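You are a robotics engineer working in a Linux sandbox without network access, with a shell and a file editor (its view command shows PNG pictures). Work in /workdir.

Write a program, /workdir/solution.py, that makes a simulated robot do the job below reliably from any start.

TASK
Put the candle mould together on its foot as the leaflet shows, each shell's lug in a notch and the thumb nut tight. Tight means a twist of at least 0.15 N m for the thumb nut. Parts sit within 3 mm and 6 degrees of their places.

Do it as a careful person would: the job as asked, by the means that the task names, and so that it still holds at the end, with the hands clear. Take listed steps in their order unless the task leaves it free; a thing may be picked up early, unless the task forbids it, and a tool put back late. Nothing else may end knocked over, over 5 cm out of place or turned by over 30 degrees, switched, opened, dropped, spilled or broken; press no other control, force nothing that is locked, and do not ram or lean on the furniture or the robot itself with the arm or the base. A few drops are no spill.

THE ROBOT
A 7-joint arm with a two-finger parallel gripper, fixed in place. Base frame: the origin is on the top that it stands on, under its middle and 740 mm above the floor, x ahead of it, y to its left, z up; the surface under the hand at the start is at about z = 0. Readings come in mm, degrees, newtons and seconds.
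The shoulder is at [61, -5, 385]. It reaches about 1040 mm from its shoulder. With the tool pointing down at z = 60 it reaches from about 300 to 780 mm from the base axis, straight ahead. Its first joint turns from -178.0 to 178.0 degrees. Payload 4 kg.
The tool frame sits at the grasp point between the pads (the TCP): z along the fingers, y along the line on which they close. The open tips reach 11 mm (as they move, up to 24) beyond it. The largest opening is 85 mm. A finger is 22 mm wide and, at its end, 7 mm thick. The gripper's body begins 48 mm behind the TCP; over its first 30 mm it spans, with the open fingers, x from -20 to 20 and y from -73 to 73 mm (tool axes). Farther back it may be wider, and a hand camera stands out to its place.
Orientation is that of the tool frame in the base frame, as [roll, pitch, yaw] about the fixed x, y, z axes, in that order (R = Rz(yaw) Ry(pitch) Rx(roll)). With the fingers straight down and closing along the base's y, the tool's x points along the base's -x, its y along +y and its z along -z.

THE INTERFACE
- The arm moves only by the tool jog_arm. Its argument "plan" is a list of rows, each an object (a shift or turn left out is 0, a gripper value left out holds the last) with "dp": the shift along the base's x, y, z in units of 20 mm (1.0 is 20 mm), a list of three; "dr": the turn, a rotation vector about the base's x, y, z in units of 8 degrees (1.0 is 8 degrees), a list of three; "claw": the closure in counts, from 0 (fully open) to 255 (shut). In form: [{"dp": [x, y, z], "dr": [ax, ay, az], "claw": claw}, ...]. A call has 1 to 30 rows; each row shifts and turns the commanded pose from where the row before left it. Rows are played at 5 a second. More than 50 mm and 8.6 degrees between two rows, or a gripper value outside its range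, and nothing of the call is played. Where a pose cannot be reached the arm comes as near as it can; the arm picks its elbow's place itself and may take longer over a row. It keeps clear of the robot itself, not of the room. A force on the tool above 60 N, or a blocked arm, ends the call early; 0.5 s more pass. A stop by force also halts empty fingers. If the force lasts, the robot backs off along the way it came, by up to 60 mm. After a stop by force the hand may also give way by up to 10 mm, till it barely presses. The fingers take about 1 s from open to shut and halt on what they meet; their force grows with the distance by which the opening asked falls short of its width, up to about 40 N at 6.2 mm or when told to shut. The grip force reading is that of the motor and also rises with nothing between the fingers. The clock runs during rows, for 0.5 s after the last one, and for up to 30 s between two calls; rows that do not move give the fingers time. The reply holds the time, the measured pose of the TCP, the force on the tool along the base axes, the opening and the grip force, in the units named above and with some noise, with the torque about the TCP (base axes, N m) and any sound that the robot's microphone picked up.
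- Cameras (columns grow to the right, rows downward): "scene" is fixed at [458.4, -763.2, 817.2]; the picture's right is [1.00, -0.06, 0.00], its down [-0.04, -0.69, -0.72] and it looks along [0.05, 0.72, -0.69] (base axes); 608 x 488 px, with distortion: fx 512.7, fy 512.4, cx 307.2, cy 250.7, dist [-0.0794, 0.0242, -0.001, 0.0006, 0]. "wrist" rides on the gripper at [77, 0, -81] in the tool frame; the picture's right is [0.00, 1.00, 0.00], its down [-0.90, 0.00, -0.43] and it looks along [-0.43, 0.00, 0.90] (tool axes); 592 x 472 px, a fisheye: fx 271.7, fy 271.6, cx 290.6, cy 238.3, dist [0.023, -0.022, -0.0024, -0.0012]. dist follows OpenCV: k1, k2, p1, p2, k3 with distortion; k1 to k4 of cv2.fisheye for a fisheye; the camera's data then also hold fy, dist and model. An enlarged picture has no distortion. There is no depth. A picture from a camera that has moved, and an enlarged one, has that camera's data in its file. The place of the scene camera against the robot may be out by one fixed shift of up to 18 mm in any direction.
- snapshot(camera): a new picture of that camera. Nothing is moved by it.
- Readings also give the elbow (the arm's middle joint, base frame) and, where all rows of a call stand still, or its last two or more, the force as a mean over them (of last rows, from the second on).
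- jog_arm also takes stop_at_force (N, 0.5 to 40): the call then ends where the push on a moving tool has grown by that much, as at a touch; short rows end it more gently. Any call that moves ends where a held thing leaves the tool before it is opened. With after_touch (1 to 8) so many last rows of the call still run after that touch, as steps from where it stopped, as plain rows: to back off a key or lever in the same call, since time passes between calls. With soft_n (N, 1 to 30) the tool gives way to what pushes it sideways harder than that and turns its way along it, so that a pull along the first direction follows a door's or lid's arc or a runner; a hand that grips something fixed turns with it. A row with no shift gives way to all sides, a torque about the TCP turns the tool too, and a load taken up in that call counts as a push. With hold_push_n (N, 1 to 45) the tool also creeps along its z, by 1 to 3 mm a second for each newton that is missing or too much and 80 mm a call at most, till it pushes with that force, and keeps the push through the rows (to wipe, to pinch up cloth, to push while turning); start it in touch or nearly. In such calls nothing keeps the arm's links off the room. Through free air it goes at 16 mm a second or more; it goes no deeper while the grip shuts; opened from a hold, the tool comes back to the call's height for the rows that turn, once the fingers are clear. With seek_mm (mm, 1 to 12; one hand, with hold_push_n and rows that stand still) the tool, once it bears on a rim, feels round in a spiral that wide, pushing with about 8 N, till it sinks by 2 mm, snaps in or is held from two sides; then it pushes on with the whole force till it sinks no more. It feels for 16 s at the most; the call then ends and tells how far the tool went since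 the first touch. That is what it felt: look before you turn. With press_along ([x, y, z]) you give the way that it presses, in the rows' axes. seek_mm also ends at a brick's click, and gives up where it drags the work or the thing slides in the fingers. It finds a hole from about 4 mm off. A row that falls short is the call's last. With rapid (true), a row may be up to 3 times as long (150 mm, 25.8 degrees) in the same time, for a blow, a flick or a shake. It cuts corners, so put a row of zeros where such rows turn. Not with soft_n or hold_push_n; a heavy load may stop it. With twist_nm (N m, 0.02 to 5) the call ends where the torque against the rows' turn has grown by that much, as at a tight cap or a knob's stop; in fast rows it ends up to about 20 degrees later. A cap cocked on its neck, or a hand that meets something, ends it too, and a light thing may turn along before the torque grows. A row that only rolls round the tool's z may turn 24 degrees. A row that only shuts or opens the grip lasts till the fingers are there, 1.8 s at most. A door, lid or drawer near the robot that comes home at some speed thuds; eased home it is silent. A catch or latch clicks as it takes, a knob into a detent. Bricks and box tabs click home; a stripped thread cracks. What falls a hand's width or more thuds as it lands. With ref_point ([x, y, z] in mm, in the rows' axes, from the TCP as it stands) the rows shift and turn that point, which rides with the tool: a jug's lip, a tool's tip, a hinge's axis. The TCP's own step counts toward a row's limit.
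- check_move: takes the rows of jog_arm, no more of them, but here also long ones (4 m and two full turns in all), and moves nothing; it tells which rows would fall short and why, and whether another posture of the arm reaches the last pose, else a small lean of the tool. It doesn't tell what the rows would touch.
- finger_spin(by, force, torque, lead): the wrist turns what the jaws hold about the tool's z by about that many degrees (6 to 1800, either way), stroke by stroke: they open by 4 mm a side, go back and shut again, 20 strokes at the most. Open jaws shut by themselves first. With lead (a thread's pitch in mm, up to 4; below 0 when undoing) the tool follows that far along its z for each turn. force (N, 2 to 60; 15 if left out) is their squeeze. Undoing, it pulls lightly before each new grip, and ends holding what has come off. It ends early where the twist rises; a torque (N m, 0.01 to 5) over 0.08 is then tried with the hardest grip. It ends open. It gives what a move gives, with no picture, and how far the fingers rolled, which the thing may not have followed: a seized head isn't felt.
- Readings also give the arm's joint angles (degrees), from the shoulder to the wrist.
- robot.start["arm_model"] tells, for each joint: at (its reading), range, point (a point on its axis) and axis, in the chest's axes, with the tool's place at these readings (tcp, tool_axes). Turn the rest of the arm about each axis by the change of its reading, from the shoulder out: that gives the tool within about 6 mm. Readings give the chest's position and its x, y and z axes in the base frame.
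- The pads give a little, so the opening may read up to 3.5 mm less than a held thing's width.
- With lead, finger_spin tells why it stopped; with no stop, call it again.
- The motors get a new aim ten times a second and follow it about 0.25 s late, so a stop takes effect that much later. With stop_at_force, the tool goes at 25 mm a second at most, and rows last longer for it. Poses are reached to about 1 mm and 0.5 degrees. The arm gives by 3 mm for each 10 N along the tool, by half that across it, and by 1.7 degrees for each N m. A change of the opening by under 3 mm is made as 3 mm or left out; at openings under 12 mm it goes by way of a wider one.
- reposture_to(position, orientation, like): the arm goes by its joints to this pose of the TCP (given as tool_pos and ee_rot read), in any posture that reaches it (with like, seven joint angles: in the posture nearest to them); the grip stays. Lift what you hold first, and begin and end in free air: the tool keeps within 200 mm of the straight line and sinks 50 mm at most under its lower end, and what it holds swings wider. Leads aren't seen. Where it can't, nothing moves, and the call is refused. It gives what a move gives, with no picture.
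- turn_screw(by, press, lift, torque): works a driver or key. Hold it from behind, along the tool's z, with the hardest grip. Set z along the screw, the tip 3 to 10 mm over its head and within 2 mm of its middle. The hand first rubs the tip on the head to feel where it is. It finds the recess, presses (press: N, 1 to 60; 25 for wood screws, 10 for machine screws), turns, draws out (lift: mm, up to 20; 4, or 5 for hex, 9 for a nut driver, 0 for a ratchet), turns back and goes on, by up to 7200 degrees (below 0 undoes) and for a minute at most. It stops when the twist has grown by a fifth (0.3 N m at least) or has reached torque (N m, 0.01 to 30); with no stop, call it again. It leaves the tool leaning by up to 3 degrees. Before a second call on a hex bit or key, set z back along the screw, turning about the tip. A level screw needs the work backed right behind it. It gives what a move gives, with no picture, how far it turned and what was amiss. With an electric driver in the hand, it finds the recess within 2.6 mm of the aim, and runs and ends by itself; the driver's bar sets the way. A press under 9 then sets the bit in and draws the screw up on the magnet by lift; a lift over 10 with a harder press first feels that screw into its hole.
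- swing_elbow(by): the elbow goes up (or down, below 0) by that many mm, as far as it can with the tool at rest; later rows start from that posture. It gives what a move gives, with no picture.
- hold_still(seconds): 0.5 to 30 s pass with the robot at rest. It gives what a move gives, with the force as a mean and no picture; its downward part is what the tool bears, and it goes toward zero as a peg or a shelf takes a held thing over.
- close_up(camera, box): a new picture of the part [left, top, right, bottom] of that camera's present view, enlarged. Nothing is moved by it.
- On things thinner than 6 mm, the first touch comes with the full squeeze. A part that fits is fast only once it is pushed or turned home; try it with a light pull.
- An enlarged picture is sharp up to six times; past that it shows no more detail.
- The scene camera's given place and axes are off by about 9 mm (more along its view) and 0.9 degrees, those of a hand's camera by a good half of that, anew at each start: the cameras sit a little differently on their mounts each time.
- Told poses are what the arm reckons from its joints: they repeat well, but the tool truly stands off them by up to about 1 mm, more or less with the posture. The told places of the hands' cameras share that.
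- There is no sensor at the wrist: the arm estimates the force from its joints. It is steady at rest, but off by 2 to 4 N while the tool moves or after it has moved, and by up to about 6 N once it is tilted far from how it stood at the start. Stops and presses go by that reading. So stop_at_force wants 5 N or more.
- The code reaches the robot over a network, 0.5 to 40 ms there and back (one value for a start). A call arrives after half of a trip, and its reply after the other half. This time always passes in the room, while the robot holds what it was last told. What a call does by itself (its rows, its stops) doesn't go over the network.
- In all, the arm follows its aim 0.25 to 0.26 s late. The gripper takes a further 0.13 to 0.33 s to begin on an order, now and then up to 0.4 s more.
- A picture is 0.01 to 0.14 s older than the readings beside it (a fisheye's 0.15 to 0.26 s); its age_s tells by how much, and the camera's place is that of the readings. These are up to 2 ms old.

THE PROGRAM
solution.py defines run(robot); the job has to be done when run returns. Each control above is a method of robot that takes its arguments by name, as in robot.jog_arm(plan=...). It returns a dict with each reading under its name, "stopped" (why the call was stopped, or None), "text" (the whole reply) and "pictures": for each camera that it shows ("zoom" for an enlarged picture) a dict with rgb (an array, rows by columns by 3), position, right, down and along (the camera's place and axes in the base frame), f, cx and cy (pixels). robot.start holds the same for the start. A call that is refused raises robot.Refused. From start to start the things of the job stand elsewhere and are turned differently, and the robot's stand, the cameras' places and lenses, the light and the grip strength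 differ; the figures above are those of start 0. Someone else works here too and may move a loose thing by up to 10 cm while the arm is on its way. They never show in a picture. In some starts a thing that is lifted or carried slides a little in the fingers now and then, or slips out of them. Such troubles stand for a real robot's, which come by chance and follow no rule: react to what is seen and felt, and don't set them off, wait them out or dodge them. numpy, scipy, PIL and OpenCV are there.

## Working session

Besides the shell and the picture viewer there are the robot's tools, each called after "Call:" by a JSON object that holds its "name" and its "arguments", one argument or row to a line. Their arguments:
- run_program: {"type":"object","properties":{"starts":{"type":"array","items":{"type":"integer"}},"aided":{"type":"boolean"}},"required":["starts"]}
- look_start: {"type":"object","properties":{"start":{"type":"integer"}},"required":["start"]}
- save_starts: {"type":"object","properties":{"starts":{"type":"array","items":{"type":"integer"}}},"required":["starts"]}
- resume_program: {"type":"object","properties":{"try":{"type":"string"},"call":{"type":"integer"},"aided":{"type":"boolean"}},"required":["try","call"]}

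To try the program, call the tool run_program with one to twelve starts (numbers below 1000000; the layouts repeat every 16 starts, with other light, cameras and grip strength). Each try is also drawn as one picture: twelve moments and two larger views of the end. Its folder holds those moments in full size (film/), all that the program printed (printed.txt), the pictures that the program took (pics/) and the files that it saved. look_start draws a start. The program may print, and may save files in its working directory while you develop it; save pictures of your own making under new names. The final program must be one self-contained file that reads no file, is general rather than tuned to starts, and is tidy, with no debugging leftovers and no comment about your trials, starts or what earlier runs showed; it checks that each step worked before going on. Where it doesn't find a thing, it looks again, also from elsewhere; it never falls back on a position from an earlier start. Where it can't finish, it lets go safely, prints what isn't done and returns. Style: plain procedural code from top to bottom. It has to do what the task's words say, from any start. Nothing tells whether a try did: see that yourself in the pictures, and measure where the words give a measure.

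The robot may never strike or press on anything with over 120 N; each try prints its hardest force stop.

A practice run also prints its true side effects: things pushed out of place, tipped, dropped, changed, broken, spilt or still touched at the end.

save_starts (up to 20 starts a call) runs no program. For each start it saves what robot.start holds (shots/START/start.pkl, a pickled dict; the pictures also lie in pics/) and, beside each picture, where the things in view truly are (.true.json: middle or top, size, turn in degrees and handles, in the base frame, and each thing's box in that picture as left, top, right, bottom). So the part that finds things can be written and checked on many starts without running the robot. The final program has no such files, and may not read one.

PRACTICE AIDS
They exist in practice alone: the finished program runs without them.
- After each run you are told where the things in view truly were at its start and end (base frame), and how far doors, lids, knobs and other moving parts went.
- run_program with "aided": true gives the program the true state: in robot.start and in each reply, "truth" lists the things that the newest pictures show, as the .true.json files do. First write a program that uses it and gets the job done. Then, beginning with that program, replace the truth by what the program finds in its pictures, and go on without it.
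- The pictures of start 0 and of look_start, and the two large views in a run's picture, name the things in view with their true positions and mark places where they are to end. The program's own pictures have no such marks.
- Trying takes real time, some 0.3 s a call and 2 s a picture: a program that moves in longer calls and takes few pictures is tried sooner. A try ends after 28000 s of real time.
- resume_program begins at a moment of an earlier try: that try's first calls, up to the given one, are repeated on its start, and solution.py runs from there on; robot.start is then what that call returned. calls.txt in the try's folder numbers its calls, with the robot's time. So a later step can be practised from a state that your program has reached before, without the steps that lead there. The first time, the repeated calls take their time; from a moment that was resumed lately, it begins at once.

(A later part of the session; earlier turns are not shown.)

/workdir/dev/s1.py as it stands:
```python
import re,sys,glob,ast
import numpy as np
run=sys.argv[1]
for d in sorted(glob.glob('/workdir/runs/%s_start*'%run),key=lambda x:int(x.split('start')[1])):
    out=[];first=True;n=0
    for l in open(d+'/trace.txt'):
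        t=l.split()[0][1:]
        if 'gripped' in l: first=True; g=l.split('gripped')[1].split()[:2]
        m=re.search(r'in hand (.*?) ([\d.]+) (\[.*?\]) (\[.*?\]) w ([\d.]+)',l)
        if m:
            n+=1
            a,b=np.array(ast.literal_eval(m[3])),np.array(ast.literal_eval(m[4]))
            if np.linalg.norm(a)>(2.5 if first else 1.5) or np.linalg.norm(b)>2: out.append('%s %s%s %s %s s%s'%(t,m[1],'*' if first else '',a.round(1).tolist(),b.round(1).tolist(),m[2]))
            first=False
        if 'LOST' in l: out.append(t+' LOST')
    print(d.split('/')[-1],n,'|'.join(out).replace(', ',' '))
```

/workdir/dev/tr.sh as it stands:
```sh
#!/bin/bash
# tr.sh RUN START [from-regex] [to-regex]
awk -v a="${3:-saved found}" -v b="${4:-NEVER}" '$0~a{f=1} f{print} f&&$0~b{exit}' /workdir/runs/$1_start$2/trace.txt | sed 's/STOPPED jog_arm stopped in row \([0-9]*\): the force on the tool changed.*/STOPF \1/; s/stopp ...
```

Call:
{"name": "run_program", "arguments": {
  "starts": [2,6,7,8,12,0,11,15]
}}

```text
start 2: the program ran to its end; ended at 875 s after 548 calls; force stops 0; side effects: none; picture: runs/021_start2/film.png
truly, at the start (base frame, mm): mould foot middle [327.0, 29.0, 81.0], turned 133.0 degrees; seal plug middle [585.0, 232.0, 19.0], turned -95.0 degrees; mould shell middle [457.0, 52.0, 55.0], turned -41.0 degrees; mould shell middle [697.0, 210.0, 55.0], turned 59.0 degrees; wide blue band middle [57.0, -351.0, 7.0], turned -42.0 degrees; narrow yellow band middle [318.0, -216.0, 7.0], turned 101.0 degrees; pouring collar middle [163.0, -322.0, 16.0], turned -91.0 degrees; wick bar middle [-2.0, -292.0, 5.0], turned 24.0 degrees; thumb nut middle [578.0, 317.0, 8.0], turned 120.0 degrees; shell tray middle [548.0,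 159.0, 7.0], turned -135.0 degrees; candle mould leaflet middle [615.0, -163.0, 133.0], turned -134.0 degrees
truly, at the end (base frame, mm): mould foot middle [327.0, 29.0, 81.0], turned 133.0 degrees; mould shell middle [338.0, 18.0, 72.0], turned -46.0 degrees; mould shell middle [318.0, 40.0, 72.0], turned 134.0 degrees; wide blue band middle [328.0, 28.0, 63.0], turned 47.0 degrees; narrow yellow band middle [328.0, 29.0, 99.0], turned 100.0 degrees; pouring collar middle [328.0, 29.0, 131.0], turned -76.0 degrees; wick bar middle [328.0, 28.0, 146.0], turned 133.0 degrees; thumb nut middle [327.0, 29.0, 162.0], turned 72.0 degrees; shell tray middle [548.0, 159.0, 7.0], turned -135.0 degrees; candle mould leaflet middle [615.0, -163.0, 133.0], turned -134.0 degrees; pink daisy t-shirt middle [749.0, 331.0, 32.0], its own corners (two of the hem, then the upper outer ends) [[696.0, 271.0, 1.0], [741.0, 328.0, 1.0], [853.0, 296.0, 1.0], [656.0, 346.0, 1.0]], the middle of its top edge [824.0, 374.0, 5.0], 21% lying open
The plug is not where it was seen.
The wick bar has left the fingers.
The mould is together and its nut is tight.

start 6: the program ran to its end; ended at 1306 s after 787 calls; force stops 0; side effects: none; picture: runs/021_start6/film.png
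truly, at the start (base frame, mm): mould foot middle [328.0, -95.0, 81.0], turned -117.0 degrees; seal plug middle [378.0, 76.0, 14.0], turned 122.0 degrees; mould shell middle [688.0, 139.0, 55.0], turned 23.0 degrees; mould shell middle [583.0, 13.0, 55.0], turned -171.0 degrees; wide blue band middle [8.0, -365.0, 7.0], turned -46.0 degrees; narrow yellow band middle [187.0, -281.0, 12.0], turned -135.0 degrees; pouring collar middle [45.0, -280.0, 16.0], turned -135.0 degrees; wick bar middle [116.0, -210.0, 10.0], turned -135.0 degrees; thumb nut middle [549.0, 262.0, 8.0], turned -177.0 degrees; candle mould leaflet middle [493.0, -265.0, 133.0], turned -132.0 degrees; mould parts tray middle [116.0, -281.0, 5.0], turned -135.0 degrees
truly, at the end (base frame, mm): mould foot middle [328.0, -95.0, 81.0], turned -117.0 degrees; pouring collar middle [329.0, -95.0, 131.0], turned -162.0 degrees; wick bar middle [329.0, -94.0, 146.0], turned 63.0 degrees; thumb nut middle [587.0, 302.0, 8.0], turned -77.0 degrees; shell tray middle [512.0, 125.0, 7.0], turned -135.0 degrees; pink daisy t-shirt middle [713.0, 295.0, 32.0], its own corners (two of the hem, then the upper outer ends) [[661.0, 236.0, 1.0], [705.0, 293.0, 1.0], [818.0, 260.0, 1.0], [620.0, 311.0, 1.0]], the middle of its top edge [788.0, 339.0, 5.0], 20% lying open
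The second shell has left the fingers.
The thumb nut has left the fingers.
Not done: the thumb nut is not fitted.
Not done: the thumb nut is not known to be tight.

start 7: the program ran to its end; ended at 463 s after 278 calls; force stops 0; side effects: none; picture: runs/021_start7/film.png
truly, at the start (base frame, mm): mould foot middle [280.0, 188.0, 81.0], turned 35.0 degrees; seal plug middle [359.0, 411.0, 14.0], turned -17.0 degrees; mould shell middle [254.0, 402.0, 60.0], turned 74.0 degrees; mould shell middle [90.0, 270.0, 55.0], turned 177.0 degrees; wide blue band middle [254.0, -297.0, 7.0], turned -88.0 degrees; narrow yellow band middle [355.0, -58.0, 7.0], turned -77.0 degrees; pouring collar middle [175.0, -210.0, 16.0], turned -90.0 degrees; wick bar middle [175.0, -110.0, 10.0], turned -90.0 degrees; thumb nut middle [161.0, 487.0, 13.0], turned -135.0 degrees; candle mould leaflet middle [495.0, 120.0, 133.0], turned -90.0 degrees; shell tray middle [225.0, 400.0, 7.0], turned -90.0 degrees
truly, at the end (base frame, mm): mould foot middle [280.0, 188.0, 81.0], turned 35.0 degrees; mould shell middle [293.0, 197.0, 72.0], turned 35.0 degrees; mould shell middle [268.0, 180.0, 72.0], turned -145.0 degrees; wide blue band middle [254.0, -297.0, 7.0], turned -88.0 degrees; narrow yellow band middle [355.0, -58.0, 7.0], turned -77.0 degrees; pouring collar middle [175.0, -210.0, 16.0], turned -90.0 degrees; wick bar middle [175.0, -110.0, 10.0], turned -90.0 degrees; thumb nut middle [161.0, 487.0, 13.0], turned -135.0 degrees; shell tray middle [225.0, 400.0, 7.0], turned -90.0 degrees; candle mould leaflet middle [495.0, 120.0, 133.0], turned -90.0 degrees; mould parts tray middle [225.0, -160.0, 5.0], turned -90.0 degrees
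Not done: the blue band is not fitted.
Not done: the yellow band is not fitted.
Not done: the collar is not fitted.
Not done: the wick bar is not fitted.
Not done: the thumb nut is not fitted.
Not done: the thumb nut is not known to be tight.

start 8: the program ran to its end; ended at 905 s after 556 calls; force stops 0; side effects: none; picture: runs/021_start8/film.png
truly, at the start (base frame, mm): mould foot middle [548.0, 199.0, 81.0], turned 97.0 degrees; seal plug middle [684.0, 283.0, 19.0], turned -31.0 degrees; mould shell middle [626.0, 330.0, 60.0], turned 12.0 degrees; mould shell middle [797.0, 224.0, 55.0], turned -57.0 degrees; wide blue band middle [329.0, -131.0, 12.0], turned -135.0 degrees; narrow yellow band middle [400.0, -60.0, 12.0], turned -135.0 degrees; pouring collar middle [259.0, -201.0, 11.0], turned 180.0 degrees; wick bar middle [329.0, 11.0, 10.0], turned -135.0 degrees; thumb nut middle [737.0, 328.0, 13.0], turned -39.0 degrees; candle mould leaflet middle [683.0, -61.0, 133.0], turned -131.0 degrees; shell tray middle [725.0, 336.0, 7.0], turned -135.0 degrees
truly, at the end (base frame, mm): mould foot middle [548.0, 199.0, 81.0], turned 97.0 degrees; mould shell middle [550.0, 184.0, 72.0], turned -83.0 degrees; mould shell middle [546.0, 214.0, 72.0], turned 97.0 degrees; wide blue band middle [549.0, 198.0, 63.0], turned -143.0 degrees; narrow yellow band middle [548.0, 199.0, 99.0], turned -97.0 degrees; pouring collar middle [548.0, 198.0, 131.0], turned -54.0 degrees; wick bar middle [548.0, 199.0, 146.0], turned -82.0 degrees; thumb nut middle [548.0, 199.0, 162.0], turned -77.0 degrees; candle mould leaflet middle [683.0, -61.0, 133.0], turned -131.0 degrees; shell tray middle [725.0, 336.0, 7.0], turned -135.0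 degrees; mould parts tray middle [329.0, -60.0, 5.0], turned -135.0 degrees
The second shell is not where it was seen.
The second shell is not where it was seen.
The mould is together and its nut is tight.

start 12: the program ran to its end; ended at 753 s after 483 calls; force stops 0; side effects: none; picture: runs/021_start12/film.png
truly, at the start (base frame, mm): mould foot middle [388.0, -42.0, 81.0], turned 48.0 degrees; seal plug middle [621.0, 69.0, 14.0], turned -71.0 degrees; mould shell middle [394.0, 115.0, 55.0], turned 17.0 degrees; mould shell middle [558.0, -14.0, 55.0], turned 79.0 degrees; wide blue band middle [255.0, -322.0, 7.0], turned -100.0 degrees; narrow yellow band middle [223.0, -237.0, 12.0], turned -135.0 degrees; pouring collar middle [19.0, -315.0, 11.0], turned 45.0 degrees; wick bar middle [152.0, -166.0, 10.0], turned -135.0 degrees; thumb nut middle [449.0, 75.0, 8.0], turned -32.0 degrees; candle mould leaflet middle [556.0, -235.0, 133.0], turned -135.0 degrees; shell tray middle [532.0, 215.0, 7.0], turned -128.0 degrees
truly, at the end (base frame, mm): mould foot middle [388.0, -42.0, 81.0], turned 48.0 degrees; mould shell middle [378.0, -52.0, 72.0], turned -132.0 degrees; mould shell middle [398.0, -30.0, 72.0], turned 48.0 degrees; wide blue band middle [389.0, -41.0, 63.0], turned -101.0 degrees; narrow yellow band middle [389.0, -41.0, 99.0], turned -119.0 degrees; pouring collar middle [388.0, -42.0, 131.0], turned 108.0 degrees; wick bar middle [389.0, -42.0, 146.0], turned -132.0 degrees; thumb nut middle [388.0, -42.0, 162.0], turned -58.0 degrees; candle mould leaflet middle [556.0, -235.0, 133.0], turned -135.0 degrees; mould parts tray middle [152.0, -237.0, 5.0], turned -135.0 degrees
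The mould is together and its nut is tight.

start 0: the program ran to its end; ended at 737 s after 462 calls; force stops 0; side effects: none; picture: runs/021_start0/film.png
truly, at the start (base frame, mm): mould foot middle [378.0, 9.0, 81.0], turned 61.0 degrees; seal plug middle [368.0, 202.0, 14.0], turned -144.0 degrees; mould shell middle [229.0, 328.0, 55.0], turned 169.0 degrees; mould shell middle [169.0, 101.0, 60.0], turned -162.0 degrees; wide blue band middle [759.0, -311.0, 7.0], turned -65.0 degrees; narrow yellow band middle [626.0, -166.0, 12.0], turned -45.0 degrees; pouring collar middle [626.0, -307.0, 16.0], turned -45.0 degrees; wick bar middle [555.0, -237.0, 10.0], turned -45.0 degrees; thumb nut middle [324.0, 247.0, 8.0], turned 138.0 degrees; mould parts tray middle [626.0, -237.0, 5.0], turned -45.0 degrees; candle mould leaflet middle [638.0, 137.0, 133.0], turned -46.0 degrees
truly, at the end (base frame, mm): mould foot middle [378.0, 9.0, 81.0], turned 61.0 degrees; mould shell middle [385.0, 22.0, 72.0], turned 61.0 degrees; mould shell middle [370.0, -4.0, 72.0], turned -119.0 degrees; wide blue band middle [378.0, 9.0, 63.0], turned -108.0 degrees; narrow yellow band middle [378.0, 10.0, 99.0], turned -58.0 degrees; pouring collar middle [378.0, 9.0, 131.0], turned 31.0 degrees; wick bar middle [379.0, 10.0, 146.0], turned 62.0 degrees; thumb nut middle [378.0, 9.0, 162.0], turned 66.0 degrees; mould parts tray middle [626.0, -237.0, 5.0], turned -45.0 degrees; candle mould leaflet middle [638.0, 137.0, 133.0], turned -46.0 degrees
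The mould is together and its nut is tight.

start 11: the program ran to its end; ended at 800 s after 488 calls; force stops 0; side effects: none; picture: runs/021_start11/film.png
truly, at the start (base frame, mm): mould foot middle [312.0, -44.0, 81.0], turned -31.0 degrees; seal plug middle [385.0, 133.0, 14.0], turned -168.0 degrees; mould shell middle [534.0, 318.0, 60.0], turned 7.0 degrees; mould shell middle [714.0, 86.0, 13.0], turned 118.0 degrees; wide blue band middle [117.0, -272.0, 12.0], turned -135.0 degrees; narrow yellow band middle [187.0, -202.0, 12.0], turned -135.0 degrees; pouring collar middle [10.0, -307.0, 11.0], turned -24.0 degrees; wick bar middle [117.0, -131.0, 10.0], turned -135.0 degrees; thumb nut middle [495.0, 184.0, 13.0], turned 152.0 degrees; candle mould leaflet middle [499.0, -215.0, 133.0], turned -133.0 degrees
truly, at the end (base frame, mm): mould foot middle [312.0, -44.0, 81.0], turned -31.0 degrees; mould shell middle [325.0, -52.0, 72.0], turned -30.0 degrees; mould shell middle [299.0, -37.0, 72.0], turned 150.0 degrees; wide blue band middle [312.0, -44.0, 63.0], turned -61.0 degrees; narrow yellow band middle [313.0, -44.0, 99.0], turned -166.0 degrees; pouring collar middle [312.0, -44.0, 131.0], turned 65.0 degrees; wick bar middle [312.0, -43.0, 146.0], turned -31.0 degrees; thumb nut middle [312.0, -44.0, 162.0], turned 123.0 degrees; candle mould leaflet middle [499.0, -215.0, 133.0], turned -133.0 degrees; mould parts tray middle [117.0, -202.0, 5.0], turned -135.0 degrees
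The mould is together and its nut is tight.

start 15: the program ran to its end; ended at 792 s after 489 calls; force stops 0; side effects: none; picture: runs/021_start15/film.png
truly, at the start (base frame, mm): mould foot middle [441.0, -114.0, 81.0], turned 34.0 degrees; seal plug middle [148.0, 174.0, 19.0], turned -21.0 degrees; mould shell middle [363.0, 110.0, 55.0], turned 58.0 degrees; mould shell middle [256.0, 165.0, 60.0], turned -88.0 degrees; wide blue band middle [697.0, -237.0, 12.0], turned -45.0 degrees; narrow yellow band middle [740.0, -164.0, 7.0], turned 139.0 degrees; pouring collar middle [735.0, -339.0, 11.0], turned -13.0 degrees; wick bar middle [555.0, -237.0, 10.0], turned -45.0 degrees; thumb nut middle [259.0, 310.0, 8.0], turned -118.0 degrees; candle mould leaflet middle [564.0, 187.0, 133.0], turned -38.0 degrees; shell tray middle [230.0, 159.0, 7.0], turned -45.0 degrees
truly, at the end (base frame, mm): mould foot middle [441.0, -114.0, 81.0], turned 34.0 degrees; mould shell middle [453.0, -106.0, 72.0], turned 34.0 degrees; mould shell middle [428.0, -123.0, 72.0], turned -146.0 degrees; wide blue band middle [441.0, -114.0, 63.0], turned -11.0 degrees; narrow yellow band middle [440.0, -114.0, 99.0], turned 159.0 degrees; pouring collar middle [441.0, -114.0, 131.0], turned 51.0 degrees; wick bar middle [441.0, -113.0, 146.0], turned 34.0 degrees; thumb nut middle [441.0, -114.0, 162.0], turned 66.0 degrees; mould parts tray middle [626.0, -237.0, 5.0], turned -45.0 degrees; candle mould leaflet middle [564.0, 187.0, 133.0], turned -38.0 degrees
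The mould is together and its nut is tight.
```

```bash
cd /workdir; python3 dev/s1.py 021; echo; W=200 dev/tr.sh 021 7 "saved second_shell"
```

```text
021_start0 21 
021_start2 25 444 second shell [0.4 0.9 0.8] [1.1 2.0 -3.9] s0.81|684 LOST|729 wick bar [1.4 0.0 2.2] [0.1 1.5 0.2] s0.82|744 wick bar [-0.3 0.0 -0.3] [0.0 -3.4 0.0] s0.81
021_start6 42 348 first shell [-2.3 -0.3 -0.2] [0.8 -1.7 -0.8] s0.74|393 LOST|465 second shell [-1.6 -0.0 -1.8] [0.6 -1.4 -0.4] s0.38|1023 LOST
021_start7 8 
021_start8 22 
021_start11 22 471 second shell* [0.4 1.0 -1.5] [-1.2 -1.1 -2.1] s0.83
021_start12 23 428 second shell [3.8 0.1 1.1] [-0.1 4.7 0.2] s0.86
021_start15 22 

[423 c266] saved second_shell
[423 c266] plan blue band None 8.74 45 60.4 [-83.69 57.34 0.0 87.91 154.34 -75.25 -20.32] [-7.26 41.28 0.0 105.3 146.5 -71.17 -25.58]
[426 c267] no route
[426 c267] plan blue band None 8.74 45 60.4 [-83.69 57.34 0.0 87.91 154.34 -75.25 -20.32] [-7.26 41.28 0.0 105.3 146.5 -71.17 -25.58]
[430 c268] no route
[430 c268] plan blue band None 8.74 45 60.4 [-83.69 57.34 0.0 87.91 154.34 -75.25 -20.32] [-7.26 41.28 0.0 105.3 146.5 -71.17 -25.58]
[433 c269] no route
[433 c269] plan blue band None 8.74 45 60.4 [-83.69 57.34 0.0 87.91 154.34 -75.25 -20.32] [-7.26 41.28 0.0 105.3 146.5 -71.17 -25.58]
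[436 c270] no route
[436 c270] plan blue band None 8.74 45 60.4 [-83.69 57.34 0.0 87.91 154.34 -75.25 -20.32] [-7.26 41.28 0.0 105.3 146.5 -71.17 -25.58]
[439 c271] no route
[439 c271] plan blue band None 8.74 45 60.4 [-83.69 57.34 0.0 87.91 154.34 -75.25 -20.32] [-7.26 41.28 0.0 105.3 146.5 -71.17 -25.58]
[443 c272] no route
[443 c272] plan blue band None 8.74 45 60.4 [-83.69 57.34 0.0 87.91 154.34 -75.25 -20.32] [-7.26 41.28 0.0 105.3 146.5 -71.17 -25.58]
[446 c273] no route
[446 c273] plan blue band None 8.74 45 60.4 [-83.69 57.34 0.0 87.91 154.34 -75.25 -20.32] [-7.26 41.28 0.0 105.3 146.5 -71.17 -25.58]
[450 c274] no route
[450 c274] plan blue band None 8.74 45 60.4 [-83.69 57.34 0.0 87.91 154.34 -75.25 -20.32] [-7.26 41.28 0.0 105.3 146.5 -71.17 -25.58]
[453 c275] no route
[453 c275] plan blue band None 8.74 45 60.4 [-83.69 57.34 0.0 87.91 154.34 -75.25 -20.32] [-7.26 41.28 0.0 105.3 146.5 -71.17 -25.58]
[455 c276] no route
[455 c276] plan blue band None 8.74 45 60.4 [-83.69 57.34 0.0 87.91 154.34 -75.25 -20.32] [-7.26 41.28 0.0 105.3 146.5 -71.17 -25.58]
[459 c277] no route
[459 c277] plan blue band None 8.74 45 60.4 [-83.69 57.34 0.0 87.91 154.34 -75.25 -20.32] [-7.26 41.28 0.0 105.3 146.5 -71.17 -25.58]
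[463 c278] no route
[463 c278] saved failed
[463 c278] PRINT Not done: the blue band is not fitted.
[463 c278] PRINT Not done: the yellow band is not fitted.
[463 c278] PRINT Not done: the collar is not fitted.
[463 c278] PRINT Not done: the wick bar is not fitted.
[463 c278] PRINT Not done: the thumb nut is not fitted.
[463 c278] PRINT Not done: the thumb nut is not known to be tight.
```

```bash
cd /workdir; W=200 dev/tr.sh 021 6 "saved wick_bar" | head -120
```

```text
[996 c627] saved wick_bar
[996 c627] plan thumb nut 0 4.98 30 26.7 [13.66 42.75 0.0 114.85 91.73 -21.22 -49.63] [19.82 42.11 0.0 117.09 118.31 -34.47 -38.71]
[1007 c633] part thumb nut [0.76] 0.76 [0.14 0.05 0.11] [549.54 263.3 0.06] -120.0
[1010 c635] part thumb nut [0.68] 0.74 [0.04 -0.21 0.52] [549.58 263.1 0.58] -120.0
[1013 c637]   feel [-0.63 -0.67 0.07] [-1.1 3.1 1.5]
[1015 c638] gripped 26.9 35.6 [-1.1 3.0 1.5]
[1020 c641] STOPPED reposture_to the held thing left the tool
[1020 c641] TEXT ['heard: thud']
[1023 c643] PRINT The thumb nut has left the fingers.
[1023 c643] LOST 17.2 0.1 [464.44 278.87 176.36]
[1041 c651] thumb nut spots [[[576.0 300.0] 0.25] [[92.0 152.0] 0.2199999988079071] [[96.0 -120.0] 0.1599999964237213] [[136.0 -52.0] 0.15000000596046448]]
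[1045 c655] inspect thumb nut [576.0 300.0] 0 1 0.37 [584.73 304.18 -1.37] 0.01 loose 0.57 1.28
[1045 c655] inspect thumb nut [576.0 300.0] 90 1 0.19 [578.28 302.91 13.32] 46.44 loose 0.23 84.22
[1045 c655] inspect thumb nut [576.0 300.0] 180 1 0.55 [586.81 303.18 14.85] -180.0 loose 0.55 178.93
[1045 c655] inspect thumb nut [576.0 300.0] 20 1 0.21 [585.58 301.11 1.04] 28.06 loose 0.29 33.34
[1045 c655] inspect thumb nut [576.0 300.0] 40 1 0.22 [584.62 303.5 4.34] 65.7 loose 0.34 41.23
[1061 c662] thumb nut spots [[[580.0 300.0] 0.2800000011920929] [[168.0 -428.0] 0.17000000178813934] [[88.0 -300.0] 0.1599999964237213] [[100.0 -684.0] 0.15000000596046448]]
[1072 c668] inspect thumb nut [580.0 300.0] 0 1 0.65 [586.61 303.66 -5.06] 0.0 loose 0.67 1.18
[1090 c675] thumb nut spots [[[580.0 300.0] 0.2800000011920929] [[92.0 -284.0] 0.1899999976158142] [[168.0 -420.0] 0.1599999964237213] [[108.0 -564.0] 0.12999999523162842]]
[1097 c681] inspect thumb nut [580.0 300.0] 0 1 0.42 [583.79 303.43 -1.73] 0.0 loose 0.69 0.18
[1097 c681] inspect thumb nut [580.0 300.0] 90 1 0.24 [587.25 302.86 14.51] 1.83 loose 0.28 93.53
[1097 c681] inspect thumb nut [580.0 300.0] 180 1 0.68 [586.97 303.27 14.8] 180.0 loose 0.68 179.92
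[1113 c688] thumb nut spots [[[580.0 300.0] 0.3199999928474426] [[-168.0 -416.0] 0.1899999976158142] [[240.0 -340.0] 0.1899999976158142] [[764.0 -144.0] 0.10999999940395355]]
[1124 c694] inspect thumb nut [580.0 300.0] 0 1 0.65 [586.31 303.27 -4.49] -0.0 loose 0.66 0.73
[1141 c701] thumb nut spots [[[580.0 300.0] 0.2800000011920929] [[88.0 -292.0] 0.1899999976158142] [[164.0 -428.0] 0.18000000715255737] [[104.0 -568.0] 0.12999999523162842]]
[1149 c707] inspect thumb nut [580.0 300.0] 0 1 0.42 [583.72 303.4 -1.88] 0.0 loose 0.45 1.57
[1149 c707] inspect thumb nut [580.0 300.0] 90 1 0.24 [597.07 303.61 13.63] -179.19 loose 0.27 87.84
[1149 c707] inspect thumb nut [580.0 300.0] 180 1 0.67 [587.0 303.24 14.55] 179.99 loose 0.67 179.86
[1162 c714] thumb nut spots [[[580.0 300.0] 0.3199999928474426] [[-160.0 -408.0] 0.20999999344348907] [[236.0 -344.0] 0.20000000298023224] [[940.0 32.0] 0.10999999940395355]]
[1174 c720] inspect thumb nut [580.0 300.0] 0 1 0.69 [586.34 303.43 -5.36] -0.0 loose 0.7 0.92
[1191 c727] thumb nut spots [[[580.0 300.0] 0.27000001072883606] [[92.0 -284.0] 0.1899999976158142] [[164.0 -424.0] 0.17000000178813934] [[56.0 -552.0] 0.12999999523162842]]
[1198 c733] inspect thumb nut [580.0 300.0] 0 1 0.43 [583.98 303.51 -2.47] -0.0 loose 0.66 0.2
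[1198 c733] inspect thumb nut [580.0 300.0] 90 1 0.25 [587.55 303.46 13.6] 3.84 loose 0.29 92.98
[1198 c733] inspect thumb nut [580.0 300.0] 180 1 0.66 [587.22 303.3 14.03] 179.99 loose 0.66 179.69
[1213 c740] thumb nut spots [[[580.0 300.0] 0.3199999928474426] [[-164.0 -412.0] 0.20000000298023224] [[244.0 -344.0] 0.1899999976158142] [[936.0 28.0] 0.10999999940395355]]
[1225 c746] inspect thumb nut [580.0 300.0] 0 1 0.69 [586.28 303.49 -4.5] -0.0 loose 0.69 0.67
[1242 c753] thumb nut spots [[[580.0 300.0] 0.28999999165534973] [[92.0 -288.0] 0.1899999976158142] [[168.0 -428.0] 0.17000000178813934] [[172.0 -612.0] 0.11999999731779099]]
[1250 c759] inspect thumb nut [580.0 300.0] 0 1 0.42 [583.76 303.53 -1.74] -0.0 loose 0.7 0.34
[1263 c766] thumb nut spots [[[580.0 300.0] 0.3199999928474426] [[-160.0 -408.0] 0.20999999344348907] [[240.0 -344.0] 0.20000000298023224] [[936.0 28.0] 0.10999999940395355]]
[1275 c772] inspect thumb nut [580.0 300.0] 0 1 0.67 [586.53 303.29 -4.81] -0.0 loose 0.68 0.89
[1292 c779] thumb nut spots [[[580.0 300.0] 0.27000001072883606] [[88.0 -288.0] 0.1899999976158142] [[164.0 -428.0] 0.17000000178813934] [[960.0 44.0] 0.12999999523162842]]
[1299 c785] inspect thumb nut [580.0 300.0] 0 1 0.44 [583.86 303.31 -2.45] -0.0 loose 0.45 1.18
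[1299 c785] inspect thumb nut [580.0 300.0] 90 1 0.26 [587.04 303.07 14.2] 2.66 loose 0.31 93.07
[1299 c785] inspect thumb nut [580.0 300.0] 180 1 0.69 [587.11 303.19 13.97] 180.0 loose 0.69 179.76
[1299 c785] saved failed
[1306 c787] PRINT Not done: the thumb nut is not fitted.
[1306 c787] PRINT Not done: the thumb nut is not known to be tight.
```

```bash
cd /workdir; cat dev/load.py; cat dev/p2.py; cat src/f_space.py; ls runs/021_start6 runs/021_start7; tail -5 runs/021_start7/calls.txt
```

```text
OFFLINE=True
import glob as _g, json, time
for _f in sorted(_g.glob('/workdir/src/[a-z]_*.py'))+['/workdir/dev/hooks.py','/workdir/dev/vis.py']: exec(compile(open(_f).read(),_f,'exec'))
NOM=MOUNT
def trace(*a): print(*[_r(x) for x in a],flush=True)
def logview(e):
    v=toview(e); v['blockers']=finger_blockers(v['hand'],e['pic'].get('width',e.get('w',85)))
    if e.get('held'): v['blockers']=v['blockers']+[(SHAPES[e['held'][0]],v['hand']@e['held'][1])]
    return v
class FakeRobot: pass
def fake(s):
    r=FakeRobot(); r.start=pickle.load(open(f'/workdir/shots/{s}/start.pkl','rb')); begin(r); return r
def all_truth(s):
    out={}
    for k in range(s%16,64,16):
        for cam in('scene','wrist'):
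            f=f'/workdir/shots/{k}/pics/000_{cam}.true.json'
            if os.path.exists(f):
                for t in json.load(open(f))['things']: out.setdefault((t['name'],round(t['centre'][0]/20),round(t['centre'][1]/20)),t)
    return list(out.values())
def load_survey(run,s,calibrated=True):
    r=fake(s if os.path.exists(f'/workdir/shots/{s}') else s%16); d=f'/workdir/runs/{run}_start{s}'
    if calibrated and os.path.exists(d+'/state_cal.pkl'): STATE['mount']=pickle.load(open(d+'/state_cal.pkl','rb'))['mount']
    L=load_log(d); return L,[logview(e) for e in L if e['tag']=='survey']
def truth_places(s):
    keep=STATE['places'],STATE['clutter']; STATE['places'],STATE['clutter']={},[]
    truth_world(all_truth(s)); out=STATE['places']; STATE['places'],STATE['clutter']=keep; return out
exec(open('/workdir/dev/load.py').read())
import glob
for s in map(int,sys.argv[1:]):
    fake(s%16); d=sorted(glob.glob('/workdir/runs/*_start%d/state_found.pkl'%s))
    if d: STATE.update(pickle.load(open(d[-1],'rb')))
    else: truth_world(all_truth(s)); STATE['top']=np.ones(GROUND.shape[:2],bool)
    print('start',s, [n for n in PARTS if n not in STATE['places']]); t0=time.time()
    for n in PARTS:
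        if not foot_is_handy(n): print("  NOT HANDY",n,plan_for_foot(n) is not None)
        if n=='first shell': order_shells()
        for k in range(5):
            t=time.time(); m=n; p=next_plan(n)
            if not p: m,p=plan_for_room(n)
            if p: print('  %-12s rest %s cost %.1f tilt %.0f w %.0f pick %.1f drop %.1f'%(m,p['rest'],p['cost'],p['grasp']['tilt'],p['grasp']['width'],p['pick']['cost'],p['drop']['cost']),'%.1fs'%(time.time()-t)) if p['cost']>7.5 or p['rest'] is not None else 0
            else: print('  %-12s NONE %.1fs'%(n,time.time()-t),STATE['places'][n][:3,3])
            STATE['places'][m]=p['drop']['part'] if p else seat_poses(n)[0]
            if not p or p['rest'] is None: break
        STATE['fitted'].append(n)
    print('  total %.0fs'%(time.time()-t0))

# ---------------------------------------------------------------- keeping clear

def tip_reach(width):
    """How far the finger tips reach beyond the TCP at this opening."""
    return np.sqrt(57.15 ** 2 - (width / 2 - 5.2) ** 2) - 32.5


def hand_boxes(width):
    """The hand as boxes (place in the tool frame, half sizes), the fingers first."""
    def between(low, high):
        return shift(*np.add(low, high) / 2), np.abs(np.subtract(high, low)) / 2

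    def link(start, end, half_x, half_y):
        way = np.subtract(end, start)
        place = shift(0, *np.add(start, end) / 2) @ rot_x(-np.degrees(np.arctan2(*way)))
        return place, np.array([half_x, half_y, np.linalg.norm(way) / 2 + 5])

    tip, gap = tip_reach(width), width / 2
    crank = np.radians(48 * (1 - width / 85))
    boxes = []
    for side in (1, -1):
        knuckle = (side * (gap + 8), tip - 48.5)
        heel = (side * (gap + 26), tip - 53.5)
        boxes += [between((-11, side * gap, tip - 37.5), (11, side * (gap + 7), tip)),
                  between((-7.5, side * (gap + 7), tip - 44), (7.5, side * (gap + 13.5), tip - 6.5)),
                  link(knuckle, heel, 14, 6.5), link((side * 13.2, -81), knuckle, 18, 6),
                  link((side * (30.6 + 32 * np.cos(crank - 0.1)), -87.5 + 32 * np.sin(crank - 0.1)), heel, 13.5, 7)]
    return boxes + [between((-19, -24, -66), (19, 24, -48)), between((-22, -43, -104), (22, 43, -66)),
                    between((-55, -18, -126), (-30, 18, -83)), between((38, -8, -131), (75, 8, -104)),
                    between((66, -16, -121), (103, 16, -82)), between((38, -47, -177), (85, 47, -135))]


def box_points(half, spacing):
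    grid = np.stack(np.meshgrid(*(np.linspace(-h, h, int(np.ceil(2 * h / spacing)) + 1) for h in half)), -1)
    grid = grid.reshape(-1, 3)
    return grid[(np.abs(grid) > half - 1e-6).any(1)]


def hand_points(width):
    """Groups of points on the hand, each with the radius that they stand for."""
    store = STATE.setdefault("hand points", {})
    width = round(min(width, 85))
    if width not in store:
        boxes = hand_boxes(width)
        store[width] = [(carry(place, box_points(half, 7.5 if k < 11 else 10)), 0.0 if k in (0, 5) else 0.6 if k < 10 else 1.5 if k < 12 else 7.0)
                        for k, (place, half) in enumerate(boxes)]
        store[width].append((np.c_[np.zeros((9, 2)), np.linspace(-122, -310, 9)], 44.0))
    return store[width]


def block(place, low, high, margin, name=""):
    return {"name": name, "back": inverse(place), "middle": np.add(low, high) / 2,
            "half": np.subtract(high, low) / 2, "margin": margin}


def post(place, radius, low, high, margin, name="", half=False):
    return {"name": name, "back": inverse(place), "radius": radius, "span": (low, high),
            "cut": half, "margin": margin}


def gap_to(obstacle, points):
    """Distance from points to an obstacle, less the margin that is to be kept from it."""
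    local = carry(obstacle["back"], points)
    if "field" in obstacle:
        cells = np.clip(local / obstacle["cell"], 0, np.array(obstacle["field"].shape) - 1)
        beyond = np.linalg.norm(local - cells * obstacle["cell"], axis=-1)
        within = ndimage.map_coordinates(obstacle["field"], np.moveaxis(cells, -1, 0), order=1)
        return np.hypot(within, beyond) - obstacle["margin"]
    if "radius" in obstacle:
        x, y, z = local[..., 0], local[..., 1], local[..., 2]
        aside = np.hypot(x, y) - obstacle["radius"]
        if obstacle["cut"]:
            aside = np.maximum(aside, -x)
        apart = [aside, np.maximum(obstacle["span"][0] - z, z - obstacle["span"][1])]
    else:
        apart = [np.abs(local[..., k] - obstacle["middle"][k]) - obstacle["half"][k] for k in range(3)]
    outside = np.sqrt(sum(np.maximum(a, 0) ** 2 for a in apart))
    return outside + np.minimum(np.maximum.reduce(apart), 0) - obstacle["margin"]


def clearance(poses, groups, obstacles, enough=15.0):
    """Least gap, up to enough, between the obstacles and the groups of points at each pose."""
    least = np.full(len(poses), enough)
    middles = np.array([(points.min(0) + points.max(0)) / 2 for points, _ in groups])
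    sizes = np.array([np.linalg.norm(points - middle, axis=1).max() + radius
                      for (points, radius), middle in zip(groups, middles)])
    turns = poses[:, :3, :3].transpose(0, 2, 1)
    middles = middles @ turns + poses[:, None, :3, 3]
    for obstacle in obstacles:
        rough = gap_to(obstacle, middles) - sizes
        for k in np.flatnonzero(rough.min(0, initial=enough) < enough):
            near = np.flatnonzero((rough[:, k] < least) & (least >= 0))
            if len(near):
                points, radius = groups[k]
                gaps = gap_to(obstacle, points @ turns[near] + poses[near, None, :3, 3]).min(1) - radius
                least[near] = np.minimum(least[near], gaps)
    return least


def own_stand():
    """The robot's pedestal, mast and first link."""
    return [block(np.eye(4), (-88, -132, 56), (122, 214, 101), 8, "stand"),
            post(np.eye(4), 116, 0, 60, 5, "stand"), post(shift(-50, 165), 46, 100, 1500, 15, "stand"),
            post(shift(*STATE["arm"]["shoulder"][:2]), 56, 100, 440, 15, "stand")]


def table_top(margin):
    return block(np.eye(4), (-3000, -3000, -200), (3000, 3000, 0), margin, "table")


def arm_clearance(joints, obstacles):
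    """Least gap between the arm's links and the obstacles, and between the hand and the upper arm."""
    poses, places, _ = forward(joints)
    shoulder, elbow, wrist = places[:, 1], places[:, 3], places[:, 5]
    links = np.stack([shoulder + share * (elbow - shoulder) for share in (0.5, 0.75, 1.0)]
                     + [elbow + share * (wrist - elbow) for share in (0.2, 0.4, 0.6, 0.8, 1.0)], 1)
    least = np.min([gap_to(obstacle, links).min(1) for obstacle in obstacles], 0) - 62
    upper = np.stack([shoulder + share * (elbow - shoulder) for share in np.linspace(0, 0.7, 7)], 1)
    hand = np.array([[0, 0, 0], [0, 0, -70], [65, 0, -100], [50, 0, -155], [0, 0, -150], [0, 0, -230]])
    hand = hand @ poses[:, :3, :3].transpose(0, 2, 1) + poses[:, None, :3, 3]
    return np.minimum(least, np.linalg.norm(hand[:, :, None] - upper[:, None], axis=3).min((1, 2)) - 120)

runs/021_start6:
calls.txt
film
film.png
pics
printed.txt
solution.py
state_blue_band.pkl
state_collar.pkl
state_failed.pkl
state_first_shell.pkl
state_found.pkl
state_plug.pkl
state_second_shell.pkl
state_wick_bar.pkl
state_yellow_band.pkl
trace.txt
views.pkl

runs/021_start7:
calls.txt
film
film.png
pics
printed.txt
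solution.py
state_failed.pkl
state_first_shell.pkl
state_found.pkl
state_plug.pkl
state_second_shell.pkl
trace.txt
views.pkl
274 449.8 s jog_arm
275 452.6 s jog_arm
276 455.4 s jog_arm
277 458.9 s jog_arm
278 462.6 s jog_arm
```

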